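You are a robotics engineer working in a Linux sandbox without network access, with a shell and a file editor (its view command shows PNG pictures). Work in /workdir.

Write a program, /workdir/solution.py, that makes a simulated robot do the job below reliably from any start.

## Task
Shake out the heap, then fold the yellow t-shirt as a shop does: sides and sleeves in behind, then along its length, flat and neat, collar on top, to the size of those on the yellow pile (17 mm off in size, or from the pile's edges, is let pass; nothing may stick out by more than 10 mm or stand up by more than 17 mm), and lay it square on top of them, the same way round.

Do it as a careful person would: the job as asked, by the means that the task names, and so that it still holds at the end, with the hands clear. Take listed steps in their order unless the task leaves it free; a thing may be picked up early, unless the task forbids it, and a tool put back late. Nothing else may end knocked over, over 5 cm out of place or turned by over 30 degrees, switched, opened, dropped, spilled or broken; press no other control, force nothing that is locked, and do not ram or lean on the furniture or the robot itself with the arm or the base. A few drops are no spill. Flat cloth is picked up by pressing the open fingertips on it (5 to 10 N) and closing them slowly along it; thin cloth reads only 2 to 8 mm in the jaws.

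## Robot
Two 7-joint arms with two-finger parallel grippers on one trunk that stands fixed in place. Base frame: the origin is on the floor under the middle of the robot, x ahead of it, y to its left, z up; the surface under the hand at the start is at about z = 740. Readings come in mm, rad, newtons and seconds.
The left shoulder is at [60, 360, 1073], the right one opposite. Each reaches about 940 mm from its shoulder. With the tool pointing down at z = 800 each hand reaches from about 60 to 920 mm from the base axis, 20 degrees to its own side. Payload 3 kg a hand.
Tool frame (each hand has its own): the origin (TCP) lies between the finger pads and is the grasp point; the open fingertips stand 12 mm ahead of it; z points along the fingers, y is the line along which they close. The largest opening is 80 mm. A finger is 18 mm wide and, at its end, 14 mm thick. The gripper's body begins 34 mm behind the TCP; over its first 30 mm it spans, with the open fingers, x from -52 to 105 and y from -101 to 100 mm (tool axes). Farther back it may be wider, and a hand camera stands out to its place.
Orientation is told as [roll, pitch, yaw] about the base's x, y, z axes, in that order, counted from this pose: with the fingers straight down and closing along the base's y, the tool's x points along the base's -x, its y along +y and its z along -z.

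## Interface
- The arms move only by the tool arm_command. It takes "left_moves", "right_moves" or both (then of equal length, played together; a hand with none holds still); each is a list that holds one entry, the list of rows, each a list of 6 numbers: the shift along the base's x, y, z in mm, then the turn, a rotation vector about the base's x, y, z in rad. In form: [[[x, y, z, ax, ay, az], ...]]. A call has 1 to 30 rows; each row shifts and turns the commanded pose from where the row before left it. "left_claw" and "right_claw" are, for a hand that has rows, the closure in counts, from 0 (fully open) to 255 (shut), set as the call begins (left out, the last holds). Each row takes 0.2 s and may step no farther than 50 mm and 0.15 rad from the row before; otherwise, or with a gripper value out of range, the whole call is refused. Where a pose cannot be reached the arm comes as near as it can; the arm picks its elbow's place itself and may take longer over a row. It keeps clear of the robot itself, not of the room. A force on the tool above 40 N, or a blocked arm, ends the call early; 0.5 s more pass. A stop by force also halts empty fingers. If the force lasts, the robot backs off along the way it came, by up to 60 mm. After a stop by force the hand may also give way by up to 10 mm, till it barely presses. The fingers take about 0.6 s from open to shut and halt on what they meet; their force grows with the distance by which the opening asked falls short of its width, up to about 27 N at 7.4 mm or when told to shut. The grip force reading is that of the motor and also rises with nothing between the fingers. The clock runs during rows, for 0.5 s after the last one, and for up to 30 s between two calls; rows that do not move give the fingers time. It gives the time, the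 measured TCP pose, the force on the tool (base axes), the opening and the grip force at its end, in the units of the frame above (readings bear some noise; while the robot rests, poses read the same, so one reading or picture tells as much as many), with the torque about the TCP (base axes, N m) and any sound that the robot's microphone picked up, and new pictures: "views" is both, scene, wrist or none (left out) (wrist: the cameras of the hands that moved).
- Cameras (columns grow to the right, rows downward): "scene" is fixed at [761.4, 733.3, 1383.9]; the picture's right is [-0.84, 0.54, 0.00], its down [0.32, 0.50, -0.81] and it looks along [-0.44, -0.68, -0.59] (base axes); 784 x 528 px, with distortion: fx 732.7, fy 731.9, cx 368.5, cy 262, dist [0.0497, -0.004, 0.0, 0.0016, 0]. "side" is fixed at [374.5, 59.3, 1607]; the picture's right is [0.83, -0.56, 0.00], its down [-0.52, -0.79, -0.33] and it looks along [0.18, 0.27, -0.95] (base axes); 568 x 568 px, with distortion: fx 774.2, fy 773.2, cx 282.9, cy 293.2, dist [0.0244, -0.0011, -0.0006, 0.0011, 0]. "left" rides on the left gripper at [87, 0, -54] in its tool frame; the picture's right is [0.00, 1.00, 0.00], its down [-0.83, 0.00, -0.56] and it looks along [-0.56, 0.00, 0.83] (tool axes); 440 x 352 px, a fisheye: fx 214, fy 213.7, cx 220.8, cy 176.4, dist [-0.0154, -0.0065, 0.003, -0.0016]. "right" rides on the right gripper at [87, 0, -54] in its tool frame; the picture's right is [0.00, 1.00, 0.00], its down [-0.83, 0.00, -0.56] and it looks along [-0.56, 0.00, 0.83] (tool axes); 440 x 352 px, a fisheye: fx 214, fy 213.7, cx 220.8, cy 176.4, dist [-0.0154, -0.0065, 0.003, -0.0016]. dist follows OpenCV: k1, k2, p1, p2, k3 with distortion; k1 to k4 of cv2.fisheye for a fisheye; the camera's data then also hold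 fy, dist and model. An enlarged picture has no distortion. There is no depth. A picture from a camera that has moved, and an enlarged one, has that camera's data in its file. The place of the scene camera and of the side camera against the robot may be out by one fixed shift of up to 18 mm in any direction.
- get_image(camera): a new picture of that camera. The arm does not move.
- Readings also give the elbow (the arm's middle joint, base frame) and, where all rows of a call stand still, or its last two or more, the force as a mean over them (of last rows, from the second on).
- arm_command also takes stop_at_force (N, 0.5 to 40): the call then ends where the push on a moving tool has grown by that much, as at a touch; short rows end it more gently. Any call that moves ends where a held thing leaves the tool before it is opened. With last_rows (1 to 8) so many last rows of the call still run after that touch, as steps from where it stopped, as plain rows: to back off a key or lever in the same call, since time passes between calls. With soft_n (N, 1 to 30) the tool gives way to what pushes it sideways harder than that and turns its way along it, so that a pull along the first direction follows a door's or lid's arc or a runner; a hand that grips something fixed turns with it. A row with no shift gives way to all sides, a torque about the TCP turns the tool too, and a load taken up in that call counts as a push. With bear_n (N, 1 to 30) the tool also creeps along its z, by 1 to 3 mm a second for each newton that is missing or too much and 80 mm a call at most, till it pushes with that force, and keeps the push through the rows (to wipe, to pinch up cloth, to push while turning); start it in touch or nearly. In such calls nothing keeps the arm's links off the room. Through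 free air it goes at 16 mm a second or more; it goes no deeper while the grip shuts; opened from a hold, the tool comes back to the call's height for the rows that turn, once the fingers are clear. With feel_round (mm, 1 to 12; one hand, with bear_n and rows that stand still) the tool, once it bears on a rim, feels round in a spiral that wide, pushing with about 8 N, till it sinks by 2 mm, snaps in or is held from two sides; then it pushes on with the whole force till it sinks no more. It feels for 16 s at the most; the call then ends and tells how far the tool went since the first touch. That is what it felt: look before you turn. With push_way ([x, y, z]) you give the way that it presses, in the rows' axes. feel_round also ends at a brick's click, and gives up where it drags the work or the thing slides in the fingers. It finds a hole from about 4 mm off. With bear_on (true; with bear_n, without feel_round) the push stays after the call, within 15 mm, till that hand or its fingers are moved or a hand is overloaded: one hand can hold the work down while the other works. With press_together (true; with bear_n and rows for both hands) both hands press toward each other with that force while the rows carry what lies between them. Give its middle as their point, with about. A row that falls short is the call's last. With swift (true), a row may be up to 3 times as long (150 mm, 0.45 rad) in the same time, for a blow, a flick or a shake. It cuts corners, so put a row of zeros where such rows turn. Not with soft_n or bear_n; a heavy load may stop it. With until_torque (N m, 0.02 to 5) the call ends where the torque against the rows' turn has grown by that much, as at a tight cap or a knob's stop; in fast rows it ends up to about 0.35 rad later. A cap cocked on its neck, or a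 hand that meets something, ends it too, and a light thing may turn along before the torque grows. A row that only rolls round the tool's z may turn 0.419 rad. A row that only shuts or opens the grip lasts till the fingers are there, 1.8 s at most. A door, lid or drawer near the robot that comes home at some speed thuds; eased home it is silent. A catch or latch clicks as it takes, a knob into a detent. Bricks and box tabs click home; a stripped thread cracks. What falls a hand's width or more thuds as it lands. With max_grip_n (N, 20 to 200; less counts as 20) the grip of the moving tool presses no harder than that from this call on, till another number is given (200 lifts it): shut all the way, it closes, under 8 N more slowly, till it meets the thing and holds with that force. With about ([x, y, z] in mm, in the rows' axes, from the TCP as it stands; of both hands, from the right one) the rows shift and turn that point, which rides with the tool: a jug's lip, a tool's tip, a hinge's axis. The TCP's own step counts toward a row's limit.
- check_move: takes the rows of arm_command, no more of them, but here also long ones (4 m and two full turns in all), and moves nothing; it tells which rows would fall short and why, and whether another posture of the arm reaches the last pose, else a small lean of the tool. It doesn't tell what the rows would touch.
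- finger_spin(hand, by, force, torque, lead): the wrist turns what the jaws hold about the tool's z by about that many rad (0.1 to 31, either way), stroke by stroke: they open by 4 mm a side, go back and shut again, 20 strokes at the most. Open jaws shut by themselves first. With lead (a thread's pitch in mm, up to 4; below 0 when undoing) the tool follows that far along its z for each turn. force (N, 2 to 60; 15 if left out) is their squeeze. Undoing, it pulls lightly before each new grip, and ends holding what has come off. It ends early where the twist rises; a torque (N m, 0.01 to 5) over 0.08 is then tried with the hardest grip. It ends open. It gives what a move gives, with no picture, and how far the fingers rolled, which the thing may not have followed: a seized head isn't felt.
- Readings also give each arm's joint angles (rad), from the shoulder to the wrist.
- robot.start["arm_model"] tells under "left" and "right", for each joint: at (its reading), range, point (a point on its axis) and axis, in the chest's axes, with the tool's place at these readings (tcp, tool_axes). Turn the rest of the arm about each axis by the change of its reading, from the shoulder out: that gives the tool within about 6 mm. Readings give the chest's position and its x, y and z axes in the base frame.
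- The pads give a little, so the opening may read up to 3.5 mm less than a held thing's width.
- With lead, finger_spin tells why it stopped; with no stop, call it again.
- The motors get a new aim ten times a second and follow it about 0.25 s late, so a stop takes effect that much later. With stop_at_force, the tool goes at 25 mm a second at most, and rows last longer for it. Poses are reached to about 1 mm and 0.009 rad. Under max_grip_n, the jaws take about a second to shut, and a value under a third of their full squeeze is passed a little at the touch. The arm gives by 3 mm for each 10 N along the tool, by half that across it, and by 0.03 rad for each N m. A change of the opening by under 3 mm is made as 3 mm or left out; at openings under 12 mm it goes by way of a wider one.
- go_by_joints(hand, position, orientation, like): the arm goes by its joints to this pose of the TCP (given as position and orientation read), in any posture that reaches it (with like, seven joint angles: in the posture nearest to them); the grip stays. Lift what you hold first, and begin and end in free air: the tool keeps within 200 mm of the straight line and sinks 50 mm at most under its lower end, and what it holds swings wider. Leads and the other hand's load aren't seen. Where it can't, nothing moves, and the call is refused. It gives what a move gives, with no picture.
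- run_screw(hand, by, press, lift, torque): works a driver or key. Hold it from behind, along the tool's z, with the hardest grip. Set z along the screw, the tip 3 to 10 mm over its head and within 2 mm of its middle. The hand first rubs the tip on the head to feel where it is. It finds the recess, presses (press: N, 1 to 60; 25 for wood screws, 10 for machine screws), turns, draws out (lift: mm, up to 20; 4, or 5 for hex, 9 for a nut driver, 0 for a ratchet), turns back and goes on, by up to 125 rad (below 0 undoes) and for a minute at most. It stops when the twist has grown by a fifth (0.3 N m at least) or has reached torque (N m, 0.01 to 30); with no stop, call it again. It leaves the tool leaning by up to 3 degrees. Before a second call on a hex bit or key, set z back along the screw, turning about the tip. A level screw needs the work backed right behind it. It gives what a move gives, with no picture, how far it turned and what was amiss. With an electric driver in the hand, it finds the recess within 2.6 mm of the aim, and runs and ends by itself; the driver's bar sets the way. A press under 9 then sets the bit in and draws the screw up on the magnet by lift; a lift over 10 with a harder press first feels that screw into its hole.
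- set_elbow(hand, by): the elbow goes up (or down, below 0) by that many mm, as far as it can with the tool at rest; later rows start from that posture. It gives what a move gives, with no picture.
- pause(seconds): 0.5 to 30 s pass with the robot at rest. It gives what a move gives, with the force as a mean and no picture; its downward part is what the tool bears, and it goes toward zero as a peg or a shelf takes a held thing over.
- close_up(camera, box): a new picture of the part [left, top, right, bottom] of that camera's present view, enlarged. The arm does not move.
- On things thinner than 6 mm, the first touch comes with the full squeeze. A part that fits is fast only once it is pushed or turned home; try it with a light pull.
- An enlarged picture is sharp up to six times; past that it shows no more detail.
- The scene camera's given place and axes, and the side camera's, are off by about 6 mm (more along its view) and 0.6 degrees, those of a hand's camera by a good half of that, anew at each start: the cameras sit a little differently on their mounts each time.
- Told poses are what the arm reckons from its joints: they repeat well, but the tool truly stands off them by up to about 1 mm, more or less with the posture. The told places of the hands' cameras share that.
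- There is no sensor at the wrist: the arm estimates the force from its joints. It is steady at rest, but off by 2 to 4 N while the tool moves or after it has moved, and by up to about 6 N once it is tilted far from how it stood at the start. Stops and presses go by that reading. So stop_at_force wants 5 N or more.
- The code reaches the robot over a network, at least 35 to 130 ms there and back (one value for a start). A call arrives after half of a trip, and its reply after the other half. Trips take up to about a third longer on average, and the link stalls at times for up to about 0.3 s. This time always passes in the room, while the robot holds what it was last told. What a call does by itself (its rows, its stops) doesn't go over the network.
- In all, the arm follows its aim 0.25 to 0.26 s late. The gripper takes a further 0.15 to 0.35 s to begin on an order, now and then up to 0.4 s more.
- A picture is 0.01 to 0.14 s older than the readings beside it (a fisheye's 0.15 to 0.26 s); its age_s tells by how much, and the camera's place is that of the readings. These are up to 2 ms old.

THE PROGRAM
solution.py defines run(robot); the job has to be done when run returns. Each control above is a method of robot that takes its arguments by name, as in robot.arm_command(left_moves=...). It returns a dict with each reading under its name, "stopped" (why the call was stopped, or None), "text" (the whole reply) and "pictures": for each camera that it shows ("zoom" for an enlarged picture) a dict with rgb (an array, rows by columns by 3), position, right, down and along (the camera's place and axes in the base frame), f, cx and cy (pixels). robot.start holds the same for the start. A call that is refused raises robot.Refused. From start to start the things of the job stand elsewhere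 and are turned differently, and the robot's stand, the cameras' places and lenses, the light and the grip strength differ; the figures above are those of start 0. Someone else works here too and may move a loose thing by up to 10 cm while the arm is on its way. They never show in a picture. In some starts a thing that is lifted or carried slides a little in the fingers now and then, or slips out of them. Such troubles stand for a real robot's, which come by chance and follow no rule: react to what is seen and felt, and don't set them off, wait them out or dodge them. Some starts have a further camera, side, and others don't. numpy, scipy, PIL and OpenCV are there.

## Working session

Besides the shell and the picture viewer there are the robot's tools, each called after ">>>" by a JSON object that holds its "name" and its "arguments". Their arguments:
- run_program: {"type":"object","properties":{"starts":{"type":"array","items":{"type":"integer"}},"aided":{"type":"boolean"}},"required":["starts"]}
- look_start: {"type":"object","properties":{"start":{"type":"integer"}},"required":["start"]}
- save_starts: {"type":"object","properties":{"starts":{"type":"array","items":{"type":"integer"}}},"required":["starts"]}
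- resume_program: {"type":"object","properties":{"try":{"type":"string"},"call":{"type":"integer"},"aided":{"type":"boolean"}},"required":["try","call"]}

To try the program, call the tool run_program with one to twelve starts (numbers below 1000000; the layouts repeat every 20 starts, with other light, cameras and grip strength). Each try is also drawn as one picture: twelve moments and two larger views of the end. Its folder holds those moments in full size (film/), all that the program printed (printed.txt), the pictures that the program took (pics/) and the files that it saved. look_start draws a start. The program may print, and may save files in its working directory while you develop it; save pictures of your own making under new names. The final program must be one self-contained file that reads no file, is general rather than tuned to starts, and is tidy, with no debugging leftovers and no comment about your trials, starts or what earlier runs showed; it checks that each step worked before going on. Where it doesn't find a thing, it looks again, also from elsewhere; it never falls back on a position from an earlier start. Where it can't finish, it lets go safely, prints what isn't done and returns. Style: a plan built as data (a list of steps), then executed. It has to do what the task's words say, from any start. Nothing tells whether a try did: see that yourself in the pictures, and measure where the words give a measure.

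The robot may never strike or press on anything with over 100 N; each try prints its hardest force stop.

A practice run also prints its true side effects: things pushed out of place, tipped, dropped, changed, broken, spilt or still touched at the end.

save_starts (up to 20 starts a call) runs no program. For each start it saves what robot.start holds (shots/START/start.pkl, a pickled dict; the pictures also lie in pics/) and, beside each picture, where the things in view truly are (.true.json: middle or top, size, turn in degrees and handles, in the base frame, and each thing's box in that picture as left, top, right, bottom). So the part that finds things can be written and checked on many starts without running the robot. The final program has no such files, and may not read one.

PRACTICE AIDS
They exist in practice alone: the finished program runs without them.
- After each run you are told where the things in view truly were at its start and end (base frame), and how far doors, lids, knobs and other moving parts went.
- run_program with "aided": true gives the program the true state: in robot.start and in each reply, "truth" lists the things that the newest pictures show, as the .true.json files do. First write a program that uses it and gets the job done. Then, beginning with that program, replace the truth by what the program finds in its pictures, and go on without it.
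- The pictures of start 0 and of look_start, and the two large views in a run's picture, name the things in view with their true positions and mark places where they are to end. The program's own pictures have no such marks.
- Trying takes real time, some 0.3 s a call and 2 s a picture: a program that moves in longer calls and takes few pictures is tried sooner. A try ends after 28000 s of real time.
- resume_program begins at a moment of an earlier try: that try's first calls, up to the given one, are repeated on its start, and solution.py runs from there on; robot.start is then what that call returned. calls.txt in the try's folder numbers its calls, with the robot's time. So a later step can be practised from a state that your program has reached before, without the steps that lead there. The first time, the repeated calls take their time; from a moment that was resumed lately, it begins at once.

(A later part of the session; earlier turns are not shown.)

```bash
cd /workdir && cat harness.py && cat expt.py && cat mock.py
```

```text
# ---------------- dev harness
import time, pickle, builtins, os, traceback
LOG=open('log.txt','w')
def print(*a,**k): builtins.print(*a,file=LOG,flush=True)
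np.set_printoptions(precision=1,suppress=True,linewidth=220)
class Stop(Exception): pass
class Spy:
    def __init__(s,r): s.r=r; s.Refused=r.Refused; s.start=r.start; s.n=0; s.tr=None; s.k=0; s.all=None; s.t=0; s.pile=None; s.t0=time.time()
    def __getattr__(s,name):
        def f(**k):
            s.n+=1
            t0=time.time()
            if t0-s.t0>P['wall']: raise Stop()
            try: r=getattr(s.r,name)(**k)
            except s.r.Refused as e: print('REFUSED',name,str(e)[:200]); raise
            if name=='go_by_joints' and (r['stopped'] or np.abs(np.subtract(r[k['hand']+'_joint angles'],k['like'])).max()>.3): print(f" [{s.n} {time.time()-t0:.0f}s] t={r['t']:.1f} joints",k['hand'],np.round(r[k['hand']+'_position']),'elbow',np.round(r[k['hand']+'_elbow']),'dq',np.abs(np.subtract(r[k['hand']+'_joint angles'],k['like'])).max().round(2),r['stopped'] or '')
            if name=='arm_command':
                s.t=r['t']; why=(r.get('stopped') or '')[:90]
                if 'out of reach' in r['text']: i=r['text'].index('out of reach'); why+=r['text'][max(0,i-12):i+170].split('right_pos')[0].split('left joints')[0].replace('\n',' ').replace('approached as far as the arm can','')
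                print(f" [{s.n} {time.time()-t0:.0f}s] t={r['t']:.1f} {why}",*[f"|{h[0]} {np.round(r[h+'_position']).astype(int)} F{np.round(r[h+'_wrist_force']).astype(int)} o{r[h+'_opening']}" for h in HANDS if h+'_moves' in k])
            if r.get('truth'):
                tr=r['truth']; s.all=tr if isinstance(tr,list) else tr.get('things',[])
                for o in s.all:
                    if o['name']=='yellow t-shirt': s.tr=o
                    elif o['name'].startswith('folded') and o['centre'][2]>765: s.pile=o
            return r
        return f
def keep(job,name):
    spy=job.robot; spy.k+=1; job.snap=f'snap_{spy.k:02d}{name}.pkl'; save(job)
    print('SNAP',spy.k,name,'call',spy.n,f'wall {time.time()-spy.t0:.0f}',{k:spy.tr[k] for k in('lies_open','top_z')} if spy.tr else '')
def save(job):
    v=job.view; spy=job.robot
    pickle.dump(dict(pic=v.pictures[0],zoom=v.pictures[min(1,len(v.pictures)-1)],pics=v.pictures,truth=spy.tr,all=spy.all,pile=job.pile and (job.pile.origin,job.pile.v),shirt=job.shirt and (job.shirt.origin,job.shirt.v)),open(job.snap,'wb'))
import sys
_see=Job.see_shirt
def see(job,*a,**k):
    r=_see(job,*a,**k); keep(job,{'next_move':'u','follow':'side','fold_length':'packet'}.get(sys._getframe(1).f_code.co_name,'x')); return r
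Job.see_shirt=see
_measure=measure_pile
def measure_pile(job,g,turned=False):
    r=_measure(job,g,turned); keep(job,'pile'); o=job.robot.pile
    if o and r: T=Frame(o['centre'][:2],heading(o['yaw']+90)); print('pile error',T.local(job.pile.origin),round(wrap(azimuth(job.pile.v)-azimuth(T.v)),1))
    return r
_face=face_up
def face_up(job,shirt):
    r=_face(job,shirt); save(job); tr=job.robot.tr
    collar=collar_of(shirt,job.outline)
    t=None if not tr else area(np.array(tr['own_corners'])[:,:2])>0
    print('FACE',r,round(neckline(job.view,collar,CLOTH),3),'truth',t)
    return t if P['trueface'] and t is not None else r
def stereo(job,frame,name,r=170,z=1060,plane=790):
    out=outward('left',frame.origin); views=[]
    for s in (1,-1):
        job.look(frame.origin+s*55*left_of(out),z); job.enlarge([frame.origin+r*heading(a) for a in range(0,360,45)],plane); views.append(job.view.pictures)
    spy=job.robot; spy.k+=1
    pickle.dump(dict(views=views,frame=(frame.origin,frame.v),truth=spy.tr,pile=spy.pile),open(f'st_{spy.k:02d}{name}.pkl','wb')); print('STEREO',name,'top',spy.tr and spy.tr['top_z'])
_inspect=inspect
def inspect2(job):
    try: _inspect(job)
    finally:
        keep(job,'end'); tr=job.robot.tr; o=job.robot.pile
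        if o and tr: T=Frame(o['centre'][:2],heading(o['yaw']+90)); print('TRUE END corners',T.local(np.array(tr['corners'])[:,:2]).round().tolist(),'neck',T.local(tr['neck'][:2]),'top',tr['top_z'],'mid z',tr['centre'][2])
        if P.get('stereo'): stereo(job,job.pile,'end')
PLAN=PLAN[:-1]+[('check',inspect2,())]
_run=run
def run(robot):
    if 'arm_model' not in robot.start: robot.start['arm_model']=pickle.load(open('/workdir/shots/0/start.pkl','rb'))['arm_model']
    if P.get('exp'):
        print('clock',time.time())
        try: experiment(Job(Spy(robot)))
        except Exception: print(traceback.format_exc())
        print('clock',time.time()); return
    n=next((k for k,p in IDS.items() if apart(p,robot.start['left_position'])<0.5),-1)
    P.update(VARIANTS.get(n,{})); print('layout',n,VARIANTS.get(n,{}))
    try: _run(Spy(robot))
    except Stop: print('WALL')
    except Exception: print(traceback.format_exc())
def experiment(job):
    a=job.arms; r=job.robot.r; n=int(np.argmin([apart(IDS[k],r.start['left_position']) for k in (0,1,2,3)]))
    xy=np.array([(305,503),(357,431),(345,320),(330,590)][n],float)
    def goto(goal,swing):
        q=posture(r.start['arm_model']['left'],'left',goal,swing)
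        try: a.state=r.go_by_joints(hand='left',position=goal[0].tolist(),orientation=Rotation.from_matrix(goal[1]@DOWN).as_euler('xyz').tolist(),like=q.tolist()); return True
        except r.Refused: return False
    def down(yaw):
        st=spaced([{'left':a.now('left')},{'left':pose('left',xy,800,yaw)},{'left':pose('left',xy,756,yaw)}],40); st=[{'left':a.now('left')}]+st
        t=r.check_move(left_moves=[[difference(p['left'],q['left']).tolist() for p,q in zip(st,st[1:])]])['text']
        return t[:110].replace('\n',' ')+' elbow '+str(np.round(a.state['left_elbow']))+str(np.round(a.state['left_joint angles'],1))
    out=outward('left',xy); c=np.array([520.,400.]); o=outward('left',c)
    eye=pose('left',c+85*o,1170,azimuth(o),-20*o); a.travel('right',pose('right',(330,-170),1000,30))
    for d in (-90,-45,0,45,89):
        yaw=azimuth(out)-7+d; p,ax=pose('left',xy,889,yaw); goal=(p+[-25,25,0],ax)
        for name,swing,via in (('170',170,0),('60',60,0),('-60',-60,0),('via170',170,1)):
            a.travel('left',eye); ok=True
            if via: ok=goto(pose('left',xy+130*out,1000,yaw),swing)
            ok2=goto(goal,swing)
            print(xy,d,name,ok,ok2,down(yaw) if ok2 else '')
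import pickle,sys,os,numpy as np,builtins
from scipy.spatial.transform import Rotation as R
os.makedirs('tmp/mock',exist_ok=True)
src=open('solution.py').read(); st=pickle.load(open('shots/0/start.pkl','rb'))
def L(f): return pickle.load(open('/workdir/runs/'+f,'rb'))
class Refused(Exception): pass
class Mock:
    Refused=Refused
    def __init__(s,seq):
        s.start=st; s.s={k:v for k,v in st.items() if k not in('pictures','truth')}; s.seq=seq; s.cur=None; s.t=0; s.q={}
    def rep(s,**k): return dict(s.s,t=s.t,stopped=None,text='',truth=s.cur and [s.cur['truth']],**k)
    def check(s,h,what):
        g=(np.array(s.s[h+'_position']),R.from_euler('xyz',s.s[h+'_orientation']).as_matrix()@G['DOWN']); m=st['arm_model'][h]
        lo,hi=np.transpose(m['range']); q0=np.clip(s.q.get(h,m['at']),lo+.02,hi-.02)
        def err(q):
            p,ax,e=G['chain'](m,q); return np.r_[p+[0,0,1073]-g[0],150*(ax-g[1]).ravel(),.5*(q-q0)]
        r=G['least_squares'](err,q0,bounds=(lo+.01,hi-.01),max_nfev=15); s.q[h]=r.x
        if np.linalg.norm(r.fun[:12])>6: G['print']('   IK miss',what,h,g[0].round(),r.fun[:3].round(),np.linalg.norm(r.fun[3:12]).round(),r.x.round(2))
    def arm_command(s,**k):
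        for h in('left','right'):
            if h+'_moves' in k:
                rows=np.array(k[h+'_moves'][0]); assert 1<=len(rows)<=30 and rows.shape[1]==6
                f=3 if k.get('swift') else 1
                assert np.linalg.norm(rows[:,:3],axis=1).max()<=50*f+1e-6 and np.linalg.norm(rows[:,3:],axis=1).max()<=.15*f,rows
                for i,r in enumerate(rows):
                    s.s[h+'_position']=np.add(s.s[h+'_position'],r[:3]); s.s[h+'_orientation']=(R.from_rotvec(r[3:])*R.from_euler('xyz',s.s[h+'_orientation'])).as_euler('xyz')
                    if IK and (i%2==0 or i==len(rows)-1): s.check(h,i)
                if h+'_claw' in k: c=k[h+'_claw']; assert 0<=c<=255; s.s[h+'_opening']=max(3,round(80*(1-c/255)))
        s.t+=.2*len(rows)+.5; return s.rep()
    def go_by_joints(s,hand,position,orientation,like):
        s.s[hand+'_position']=position; s.s[hand+'_orientation']=orientation; s.s[hand+'_joint angles']=like; s.q[hand]=np.array(like); s.t+=3
        if IK: s.check(hand,'joints')
        return s.rep()
    def get_image(s,camera):
        if s.s['left_position'][2]>1000: s.cur=L(s.seq.pop(0))
        return s.rep(pictures={camera:s.cur['pic']})
    def close_up(s,camera,box):
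        assert 0<=box[0]<box[2]<=440 and 0<=box[1]<box[3]<=352,box
        return s.rep(pictures={'zoom':s.cur['zoom']})
    def __getattr__(s,n): return lambda **k:s.rep()
IK='ik' in sys.argv
os.chdir('tmp/mock'); G={}; exec(src,G)
def mp(job,g,turned=False):
    job.look(g,1080,turned) if IK else 0; job.pile=G['Frame'](*eval(os.environ.get('PILE','(633,-37),(1,.12)'))); return True
G['measure_pile']=mp
faces=[False]*4; G['face_up']=lambda j,s:faces.pop(0)
G['P'].update(eval(os.environ.get('V','{}'))); G['VARIANTS']={}; G['P']['attempts']=1
R18='023_start14/snap_%s.pkl'
seq={'next_move':[R18%x for x in('04u','05u','06u','07u','08u')],'follow':[R18%x for x in('09side','10side','11side','12side','12side','12side')],'fold_length':[R18%'13packet'],'inspect':['018_start3/snap_13end.pkl']*3,'find_pile':[R18%'01pile']*3}
import inspect as I
def gi(s,camera):
    if camera=='scene': return s.rep()
    for f in I.stack():
        if f.function in('stereo','mp','fold_over'): break
        if f.function in seq: s.cur=L(seq[f.function].pop(0)); break
    return s.rep(pictures={camera:s.cur['pic']})
Mock.get_image=gi
G['run'](Mock(seq)); G['LOG'].close(); print(open('log.txt').read())
```

```bash
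cd /workdir && cat tmp/score.py && python3 tmp/score.py 027 031 2>&1 | tail -40
```

```text
import glob,pickle,re,sys
exec(open('/workdir/core.py').read())
def mk(ps):
    v=View(ps[0],np.zeros(3))
    for p in ps[1:]: v.add(p)
    return v
T=[]
for f in sorted(sum([glob.glob(f'/workdir/runs/{a}_*/snap_*end.pkl') for a in sys.argv[1:]],[])):
    c=pickle.load(open(f,'rb')); pile=Frame(*c['pile']); v=mk(c['pics']); z=792
    o=min(outlines(v.yellow(z)),key=lambda o:apart(middle(o),pile.origin)); loc=pile.local(o); pl=np.arange(-90,61,5.)
    uv=np.stack(np.meshgrid(np.arange(-125,125,1.),np.arange(130,-130,-1.)),-1); im=np.clip(v.colours(pile.world(uv),z)*1.2,0,255).astype('u1')[:,:,::-1].copy(); s=''
    for side in(-1,1):
        sil=np.array([flank(pile,o,side,x) for x in pl]); top=np.minimum(top_edge(v,pile,side,pl,z),sil)
        for a,b,x in zip(top,sil,pl): cv2.circle(im,(int(125+side*a),int(130-x)),1,(0,0,255),-1)
        ledge=((sil-top)*(sil>91)).max(); s+=' | top %3d..%3d med %3d sil %3d ledge %2d'%(top.min(),top.max(),np.median(top),(side*loc[:,0]).max(),ledge)
    name=f[14:-7].replace('_start',' s').replace('snap_',''); t=c['truth']
    print('%-12s'%name,s,'| v %4d %3d'%(loc[:,1].min(),loc[:,1].max()),t and pile.local(np.array(t['corners'])[:,:2]).round().astype(int)[:,0].tolist())
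    cv2.putText(im,name,(60,130),0,.5,(255,255,255),1); T.append(im)
n=7; T=T[-28:]; T+=[T[0]*0]*(-len(T)%n); cv2.imwrite('/workdir/tmp/m.png',np.vstack([np.hstack(T[i:i+n]) for i in range(0,len(T),n)]))
027 s100/14   | top  82.. 88 med  83 sil 103 ledge 20 | top  90.. 94 med  92 sil  96 ledge  0 | v -117 108 [-87, 94, 86, -72]
027 s103/14   | top  97..102 med  99 sil 102 ledge  0 | top  93..101 med  97 sil 101 ledge  0 | v -114 112 [-98, 84, 87, -84]
027 s105/20   | top  97..100 med  98 sil 100 ledge  0 | top  90.. 94 med  92 sil 101 ledge  9 | v -118 112 [-89, 82, 72, -91]
027 s106/16   | top  87.. 91 med  90 sil  96 ledge  5 | top  90.. 96 med  93 sil  96 ledge  0 | v -114 114 [90, 84, -86, -77]
027 s107/16   | top  86.. 92 med  89 sil 111 ledge 22 | top  80.. 96 med  87 sil  96 ledge  0 | v -114 114 [69, 91, -77, -89]
027 s107/31   | top  82.. 93 med  85 sil  99 ledge 15 | top  94..100 med  95 sil 100 ledge  0 | v -114 112 [93, 89, -70, -90]
027 s109/19   | top  89.. 93 med  91 sil  93 ledge  0 | top  93..102 med  99 sil 111 ledge 10 | v -114 118 [-86, 85, 88, -88]
027 s110/17   | top  82.. 93 med  88 sil  94 ledge  0 | top  82.. 98 med  84 sil  99 ledge  0 | v -123 117 [80, 102, -72, -89]
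027 s113/14   | top  83.. 94 med  89 sil  99 ledge 15 | top  93..101 med  98 sil 101 ledge  0 | v -115 114 [93, 79, -71, -91]
027 s115/17   | top  92.. 98 med  95 sil 112 ledge 15 | top  97..102 med 100 sil 102 ledge  0 | v -117 114 [-91, 93, 85, -93]
027 s116/16   | top  83.. 89 med  86 sil  89 ledge  0 | top  92.. 95 med  94 sil  95 ledge  0 | v -111 115 [91, 91, -86, -85]
027 s117/16   | top  82.. 92 med  84 sil  95 ledge 10 | top  93..104 med  98 sil 104 ledge  0 | v -119 112 [-89, 82, 94, -73]
027 s119/16   | top  76.. 80 med  78 sil 108 ledge 29 | top  89..103 med  96 sil 103 ledge  1 | v -118 114 [-79, 86, 106, -72]
031 s0/14     | top  87.. 95 med  91 sil 101 ledge 11 | top  86..109 med 104 sil 109 ledge  0 | v -118 108 [-85, 60, 110, -73]
031 s1/14     | top  76.. 85 med  78 sil  88 ledge  0 | top  78..106 med  99 sil 106 ledge  0 | v -114 109 [62, 112, -71, -73]
031 s100/14   | top  73.. 97 med  89 sil  97 ledge  1 | top  86.. 97 med  94 sil  97 ledge  0 | v -118 111 [-71, 80, 99, -89]
031 s11/14    | top  76.. 91 med  87 sil  91 ledge  0 | top  87.. 92 med  90 sil  92 ledge  0 | v -113 109 [-77, 79, 75, -93]
031 s12/14    | top  77.. 86 med  83 sil  92 ledge 14 | top  85.. 97 med  90 sil  98 ledge  0 | v -114 108 [-69, 83, 99, -75]
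031 s13/14    | top  60.. 88 med  75 sil  88 ledge  0 | top  82..119 med 106 sil 119 ledge  1 | v -117 121 [47, 124, -47, -87]
031 s14/14    | top  89.. 95 med  92 sil  95 ledge  0 | top  85.. 90 med  88 sil  90 ledge  0 | v -120 113 [-90, 81, 75, -93]
031 s18/14    | top  79.. 89 med  88 sil  90 ledge  0 | top  90.. 95 med  93 sil  95 ledge  0 | v -117 109 [88, 94, -83, -73]
031 s2/14     | top  72.. 84 med  75 sil  86 ledge  0 | top  80..113 med 103 sil 113 ledge  0 | v -124 121 [49, 112, -68, -77]
031 s3/14     | top  87..103 med  96 sil 103 ledge  0 | top  72.. 81 med  78 sil  84 ledge  0 | v -121 108 [-79, 81, 64, -105]
031 s4/18     | top  84.. 88 med  85 sil  89 ledge  0 | top  81.. 95 med  86 sil  95 ledge  0 | v -125 100 [-89, 53, 98, -68]
```

```bash
cd /workdir && cat lg.sh && sh lg.sh 031 'layout|TRUE END|final|packet|neck|Could' 200 | head -120; ls runs | tail -30
```

```text
for d in $(ls -d runs/$1_start* | sort -V); do echo "=== $d"; grep -E "$2" $d/log.txt | sed 's/np.float64//g;s/array//g' | cut -c1-${3:-190}; done
=== runs/031_start0
layout 0 {'hfin': -12}
SNAP 12 packet call 114 wall 1082 {'lies_open': 0.25, 'top_z': 785.0}
packet in strip frame [-101.7  235.4] [ 97.3 452. ] crease 210 collar 451
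packet 199 217 [ 89.  88.  90.  91.  92. 101. 103.  81.] [93. 95. 95. 95. 93. 91. 88. 85.]
final [-101.7 -118.5] [109.9 108.9] sides [105.  96.]
neck 0.132
TRUE END corners [[-82.0, -105.0], [63.0, -105.0], [109.0, 85.0], [-74.0, 99.0]] neck [ 5.  98.7] top 817.0 mid z 795.0
Could not check: it is not square on the pile.
=== runs/031_start1
layout 1 {'hfin': -27}
SNAP 12 packet call 113 wall 1176 {'lies_open': 0.25, 'top_z': 789.0}
packet in strip frame [-91.6 217.7] [ 87.1 431.3] crease 193 collar 434
packet 179 214 [82. 84. 86. 87. 89. 89. 89. 87.] [71. 84. 86. 88. 89. 89. 88. 86.]
final [ -88.8 -114.9] [106.7 109.5] sides [99. 88.]
neck 0.056
TRUE END corners [[61.0, -104.0], [114.0, 84.0], [-69.0, 111.0], [-75.0, -102.0]] neck [ 36.6 104.1] top 816.0 mid z 794.0
=== runs/031_start2
layout 2 {'hfin': -27, 'single': True}
SNAP 12 packet call 110 wall 1140 {'lies_open': 0.28, 'top_z': 799.0}
packet in strip frame [-89.1 181.5] [100.2 431.4] crease 194 collar 435
packet 189 250 [92. 95. 85. 81. 84. 87. 87. 87.] [75. 92. 90. 91. 92. 93. 93. 91.]
final [ -86.  -124.7] [113.4 121.7] sides [104.  84.]
neck 0.034
TRUE END corners [[51.0, -117.0], [113.0, 105.0], [-67.0, 132.0], [-76.0, -109.0]] neck [ 50.3 123.4] top 819.0 mid z 793.0
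Could not check: it is not square on the pile.
=== runs/031_start3
layout 3 {'hfin': -12, 'pat': (44, (-82, -38, 2, 42), 21, 36)}
SNAP 12 packet call 113 wall 1158 {'lies_open': 0.24, 'top_z': 792.0}
packet in strip frame [-84.9 220.3] [ 88.4 431.9] crease 196 collar 437
packet 173 212 [81. 85. 84. 84. 85. 85. 86. 86.] [87. 86. 81. 83. 83. 83. 83. 83.]
final [-103.4 -121.2] [ 84.2 108.9] sides [83. 96.]
neck 0.111
TRUE END corners [[-81.0, -106.0], [79.0, -105.0], [63.0, 103.0], [-106.0, 92.0]] neck [-17.7 101.9] top 817.0 mid z 795.0
=== runs/031_start4
layout 4 {'hfin': -27, 'pat': (44, (-82, -38, 2, 42), 21, 36)}
SNAP 16 packet call 163 wall 1897 {'lies_open': 0.24, 'top_z': 792.0}
packet in strip frame [-89.1 218.9] [ 82.5 432.6] crease 193 collar 434
packet 172 214 [83. 79. 81. 82. 84. 85. 84. 78.] [64. 79. 85. 86. 86. 85. 84. 83.]
final [ -89.  -125.4] [ 95.9 100.4] sides [87. 85.]
neck 0.107
TRUE END corners [[-92.0, -109.0], [50.0, -118.0], [97.0, 80.0], [-70.0, 98.0]] neck [18.4 93.2] top 820.0 mid z 795.0
=== runs/031_start8
layout 8 {'hfin': -27, 'single': True, 'pat': (44, (-82, -38, 2, 42), 21, 36)}
SNAP 12 packet call 110 wall 1221 {'lies_open': 0.28, 'top_z': 812.0}
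packet in strip frame [-86.3 183.5] [ 91.6 439.1] crease 201 collar 442
packet 178 256 [79. 82. 82. 84. 86. 87. 88. 86.] [81. 87. 89. 90. 89. 90. 88. 87.]
Could not fold the shirt along its length: the folded shirt is not of the pile's size.
=== runs/031_start11
layout 11 {'hfin': -12}
SNAP 12 packet call 113 wall 1287 {'lies_open': 0.25, 'top_z': 786.0}
packet in strip frame [-88.2 214.5] [ 87.8 427.7] crease 192 collar 433
packet 176 213 [82. 84. 84. 85. 87. 87. 86. 81.] [88. 84. 86. 85. 84. 83. 82. 81.]
final [ -91.3 -113.9] [ 92.9 109.7] sides [90. 88.]
neck 0.112
TRUE END corners [[-77.0, -104.0], [79.0, -103.0], [75.0, 118.0], [-93.0, 94.0]] neck [ -3.3 104.2] top 821.0 mid z 796.0
=== runs/031_start12
layout 12 {'hfin': -27}
SNAP 12 packet call 113 wall 1148 {'lies_open': 0.25, 'top_z': 796.0}
packet in strip frame [-89.7 216.1] [ 88.  431.8] crease 193 collar 434
packet 178 216 [79. 84. 84. 85. 88. 88. 86. 84.] [86. 84. 88. 87. 86. 85. 81. 80.]
final [ -92.2 -114.2] [ 98.5 108.9] sides [91. 91.]
neck 0.111
TRUE END corners [[-74.0, -102.0], [79.0, -94.0], [94.0, 109.0], [-81.0, 111.0]] neck [ 15.9 114.4] top 818.0 mid z 795.0
=== runs/031_start13
layout 13 {'hfin': -27, 'single': True}
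SNAP 12 packet call 110 wall 1211 {'lies_open': 0.28, 'top_z': 796.0}
packet in strip frame [-93.8 186.6] [107.7 437.2] crease 204 collar 445
packet 201 251 [ 90.  99. 102.  96.  85.  85.  85.  86.] [70. 93. 97. 99. 99. 98. 98. 94.]
final [ -88.4 -117.6] [119.8 122. ] sides [108.  87.]
neck 0.029
TRUE END corners [[49.0, -112.0], [129.0, 87.0], [-42.0, 130.0], [-84.0, -88.0]] neck [ 61.4 115.3] top 821.0 mid z 793.0
Could not check: something sticks out.
=== runs/031_start14
layout 14 {'hfin': -12, 'pat': (44, (-82, -38, 2, 42), 21, 36)}
SNAP 12 packet call 113 wall 1220 {'lies_open': 0.26, 'top_z': 789.0}
packet in strip frame [-89.2 211. ] [ 92.9 432.2] crease 193 collar 434
packet 182 221 [91. 89. 89. 88. 88. 88. 88. 89.] [92. 85. 86. 86. 86. 86. 86. 84.]
final [ -95.1 -120.7] [ 90.8 113.9] sides [88. 92.]
neck 0.131
TRUE END corners [[-89.0, -104.0], [81.0, -108.0], [75.0, 112.0], [-92.0, 103.0]] neck [-13.5 111.5] top 812.0 mid z 794.0
=== runs/031_start18
layout 18 {'hfin': -27, 'pat': (44, (-82, -38, 2, 42), 21, 36)}
SNAP 12 packet call 112 wall 1160 {'lies_open': 0.25, 'top_z': 787.0}
packet in strip frame [-88.5 226.9] [ 89.6 438.7] crease 203 collar 444
packet 178 212 [83. 84. 85. 87. 88. 88. 88. 87.] [89. 85. 85. 85. 84. 84. 84. 84.]
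final [ -90.  -117.1] [ 95.8 109.1] sides [93. 89.]
neck 0.157
TRUE END corners [[85.0, -101.0], [90.0, 108.0], [-87.0, 100.0], [-76.0, -104.0]] neck [  9.7 107.3] top 816.0 mid z 795.0
=== runs/031_start100
layout 100 {'hfin': -27, 'single': True, 'pat': (44, (-82, -38, 2, 42), 21, 36)}
SNAP 12 packet call 110 wall 1187 {'lies_open': 0.26, 'top_z': 806.0}
packet in strip frame [-84.1 193.9] [ 89.2 425.1] crease 195 collar 436
packet 173 231 [78. 82. 82. 84. 87. 88. 86. 83.] [85. 83. 84. 83. 84. 84. 83. 82.]
final [ -97.8 -118.8] [ 97.5 111.9] sides [95. 91.]
neck 0.166
TRUE END corners [[-74.0, -104.0], [77.0, -105.0], [94.0, 109.0], [-94.0, 104.0]] neck [  6.  114.3] top 817.0 mid z 795.0
027_start103
027_start105
027_start106
027_start107
027_start109
027_start110
027_start113
027_start115
027_start116
027_start117
027_start119
028_start115
029_start107
030_start119
031_start0
031_start1
031_start100
031_start11
031_start12
031_start13
031_start14
031_start18
031_start2
031_start3
031_start4
031_start8
032_start0
032_start1
032_start2
032_start3
```

View /workdir/tmp/m.png

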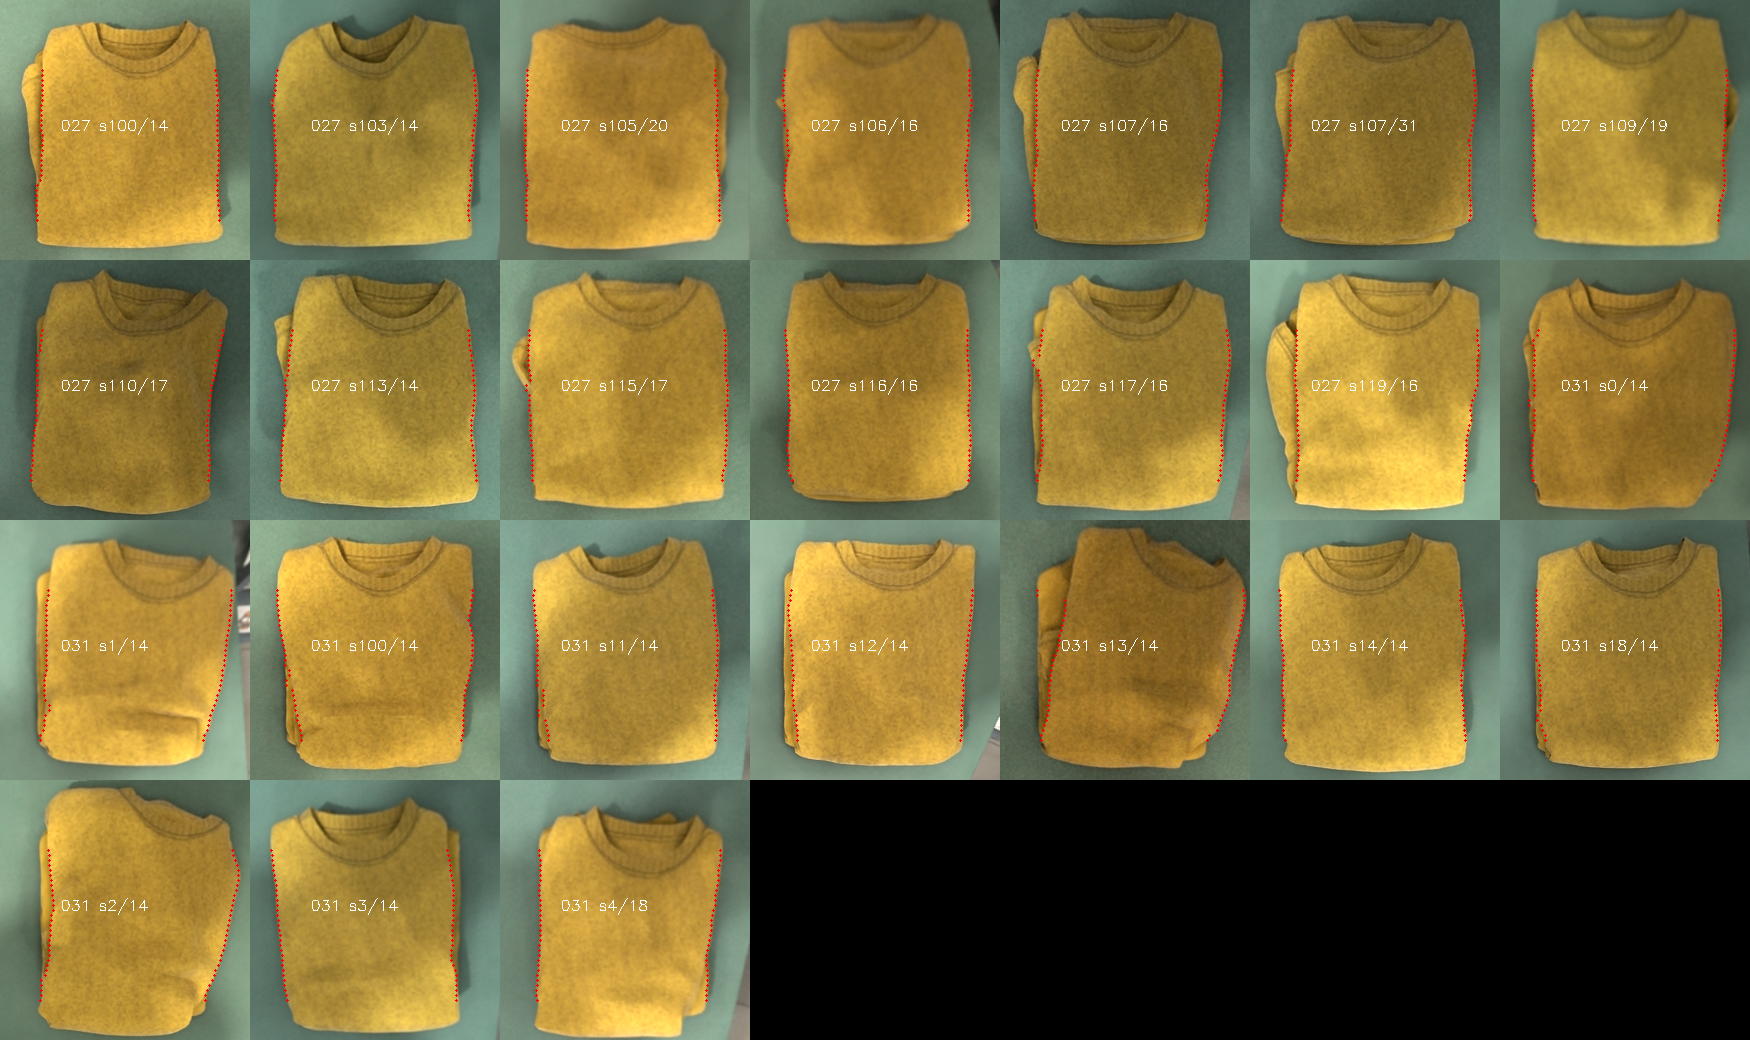

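```bash
cd /workdir && cat tmp/skew.py && python3 tmp/skew.py 027 031 2>&1 | tail -40
```

```text
import glob,pickle,re,sys
exec(open('/workdir/core.py').read()); P={}; exec(open('/workdir/logic.py').read())
def mk(ps):
    v=View(ps[0],np.zeros(3))
    for p in ps[1:]: v.add(p)
    return v
class J(Job):
    def __init__(s): pass
R=[]
for r in sorted(sum([glob.glob(f'/workdir/runs/{a}_*') for a in sys.argv[1:]],[]),key=lambda r:(r[14:17],len(r),r)):
    L=open(r+'/log.txt').read(); fs=sorted(glob.glob(r+'/snap_*.pkl')); lay=re.search('layout.*',L); lay=lay[0] if lay else ''
    if 'single' in lay: continue
    for i,f in enumerate(fs):
        if 'packet' in f and i+2<len(fs) and 'end' in fs[i+2]:
            a,b,c=[pickle.load(open(x,'rb')) for x in (fs[i-1],f,fs[i+2])]
            j=J(); j.pile=Frame(*a['pile']); j.shirt=Frame(*a['shirt']); j.view=mk(a['pics']); j.outline=max(j.beside_pile(CLOTH),key=area)
            pl=np.arange(30,390,20); mid=(profile(j,1,pl)-profile(j,-1,pl))/2; ax=np.polyfit(pl,mid,1); up=np.polyfit(pl[9:],mid[9:],1)
            strip=Frame(j.shirt.world([ax[1],0]),j.shirt.v+ax[0]*j.shirt.u)
            j.view=mk(b['pics']); o=j.outline=max(j.beside_pile(752),key=area); j.shirt=pk=Frame(middle(o),strip.v)
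            pl=np.arange(-80,70,10); m=(profile(j,1,pl)-profile(j,-1,pl))/2; sh=np.median(m); al=np.polyfit(pl[2:],m[2:],1)[0]
            dv=end(pk,o,-1,sh+64)-end(pk,o,-1,sh-64); dv2=end(pk,o,-1,sh+40)-end(pk,o,-1,sh-40)
            v0=end(pk,o,-1,sh); cr=[flank(pk,o,s,v0+14)-s*sh for s in(1,-1)]
            pile=Frame(*c['pile']); v=mk(c['pics']); o2=min(outlines(v.yellow(PILE_TOP+10)),key=lambda o:apart(middle(o),pile.origin))
            pl=np.arange(-90,80,10); f1,f2=[np.array([flank(pile,o2,s,x) for x in pl]) for s in(1,-1)]; g=np.polyfit(pl,(f1-f2)/2,1)
            nk=pile.local(c['truth']['neck'][:2])[0]; nk0=pk.local(b['truth']['neck'][:2])[0]-sh
            ops=re.findall(r'o(\d+\.\d) \|r .* o(\d+\.\d)',L.split('SNAP %d pile'%int(fs[i+1].split('snap_')[1][:2]))[1])[1]
            print('%-12s'%r[14:].replace('start','s'),'chest-strip %5.1f pkaxis %5.1f crease %5.1f %5.1f corners %3d %3d nk0 %3d| final slope %5.1f off %3d neck %3d'%(200*(up[0]-ax[0]),200*al,dv*200/128,dv2*200/80,*cr,nk0,200*g[0],g[1],nk),ops,lay[9:50])
            R.append([200*(up[0]-ax[0]),200*al,dv*200/128,dv2*200/80,cr[0]-cr[1],nk0,float(ops[0])-float(ops[1]),200*g[0],g[1],nk+nk0])
R=np.array(R); np.set_printoptions(precision=2,suppress=True,linewidth=200); print(R.mean(0),R.std(0)); print(np.corrcoef(R.T)[-3:]); np.save('/workdir/tmp/skew.npy',R)
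027_s100     chest-strip   4.4 pkaxis   8.3 crease -13.1 -15.5 corners  90  95 nk0  -3| final slope -10.3 off  -1 neck  16 ('6.5', '6.5') 0 {'srise': -10}
027_s103     chest-strip  -1.7 pkaxis  -1.1 crease  -1.6  -0.5 corners  99  96 nk0   0| final slope   4.7 off   0 neck  -5 ('6.5', '5.5') 3 {'hhalf': 73}
027_s105     chest-strip  -2.9 pkaxis   7.6 crease  -8.5 -14.9 corners  97  93 nk0   8| final slope   4.8 off   0 neck -13 ('6.8', '7.1') 5 {'srise': -10}
027_s106     chest-strip   2.1 pkaxis   5.1 crease   3.5   9.1 corners  86  93 nk0  -6| final slope  -0.6 off   1 neck   4 ('6.9', '4.8') 6 {'hhalf': 73}
027_s107     chest-strip  -7.6 pkaxis  -5.1 crease  -0.7  -5.2 corners  93  76 nk0  -2| final slope  -1.3 off  -5 neck   2 ('7.0', '4.9') 7 {'srise': -10, 'hhalf': 73}
027_s107     chest-strip  -3.7 pkaxis  -3.7 crease -17.2 -27.8 corners  93  85 nk0 -11| final slope   0.1 off   1 neck  20 ('6.7', '6.4') 7 {'srise': -10, 'hhalf': 73}
027_s109     chest-strip  -3.8 pkaxis   2.5 crease  -1.7  -0.7 corners  92  96 nk0   0| final slope   5.9 off   5 neck   1 ('8.1', '7.0') 9 {}
027_s110     chest-strip  -4.4 pkaxis  -2.7 crease  -1.0   1.6 corners  91  83 nk0 -13| final slope  14.4 off   0 neck  27 ('7.1', '5.5') 0 {}
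027_s113     chest-strip  -0.9 pkaxis   3.0 crease  -5.7  -5.1 corners  94  98 nk0  -4| final slope  -7.3 off   1 neck  18 ('6.5', '8.4') 3 {'srise': -10, 'hhalf': 73}
027_s115     chest-strip   4.2 pkaxis   5.0 crease  -3.8  -3.7 corners  95 100 nk0 -16| final slope  -8.6 off   0 neck  14 ('6.8', '7.2') 5 {'srise': -10}
027_s116     chest-strip  -0.9 pkaxis   6.1 crease -10.2  -7.7 corners  86  87 nk0   2| final slope  -2.9 off   3 neck   3 ('4.8', '4.8') 6 {'hhalf': 73}
027_s117     chest-strip   1.9 pkaxis   1.6 crease  -6.8  -6.8 corners  89  90 nk0   3| final slope   4.0 off   4 neck   5 ('8.8', '6.2') 7 {}
027_s119     chest-strip   4.0 pkaxis  26.0 crease  -7.7  -5.7 corners  79  93 nk0  -6| final slope  -0.6 off   0 neck  18 ('6.6', '6.4') 9 {}
031_s0       chest-strip  -5.5 pkaxis  19.1 crease   4.4  -2.7 corners  90  91 nk0   4| final slope   9.3 off   3 neck   6 ('7.8', '5.3') {'hfin': -12}
031_s1       chest-strip  -6.1 pkaxis   0.4 crease  -4.8  -7.3 corners  81  72 nk0  -5| final slope  16.6 off   5 neck  34 ('8.2', '6.5') {'hfin': -27}
031_s3       chest-strip   3.3 pkaxis   1.1 crease   7.9  12.4 corners  81  87 nk0  -1| final slope  -8.3 off  -7 neck -16 ('7.1', '6.9') {'hfin': -12, 'pat': (44, (-82, -38, 2, 4
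031_s4       chest-strip  -8.0 pkaxis   4.3 crease -15.2 -10.1 corners  83  63 nk0  -5| final slope  11.9 off   1 neck  19 ('7.2', '3.1') {'hfin': -27, 'pat': (44, (-82, -38, 2, 4
031_s11      chest-strip   3.6 pkaxis   5.6 crease  -5.6  -4.8 corners  82  87 nk0  -4| final slope  -4.9 off   0 neck  -3 ('8.2', '5.9')  {'hfin': -12}
031_s12      chest-strip   4.0 pkaxis   6.7 crease -12.5 -13.8 corners  79  87 nk0  -2| final slope   8.7 off   0 neck  21 ('7.3', '7.6')  {'hfin': -27}
031_s14      chest-strip   6.4 pkaxis  -1.3 crease   6.9  11.8 corners  89  92 nk0   5| final slope  -4.9 off  -2 neck -13 ('7.8', '6.8')  {'hfin': -12, 'pat': (44, (-82, -38, 2, 
031_s18      chest-strip   4.6 pkaxis   5.2 crease   0.4  -0.9 corners  81  90 nk0 -10| final slope   2.4 off   2 neck  13 ('5.3', '6.5')  {'hfin': -27, 'pat': (44, (-82, -38, 2, 
[-0.33  4.46 -4.42 -4.68 -0.28 -3.34  0.89  1.58  0.62  5.02] [ 4.42  7.    6.81  9.1   8.26  6.19  1.41  7.56  3.14 10.88]
[[-0.62 -0.04 -0.1  -0.14  0.48  0.04  0.47  1.    0.5   0.55]
 [-0.24  0.18 -0.3  -0.29 -0.02 -0.01  0.13  0.5   1.    0.54]
 [-0.35  0.19 -0.53 -0.51  0.23 -0.24  0.07  0.55  0.54  1.  ]]
```

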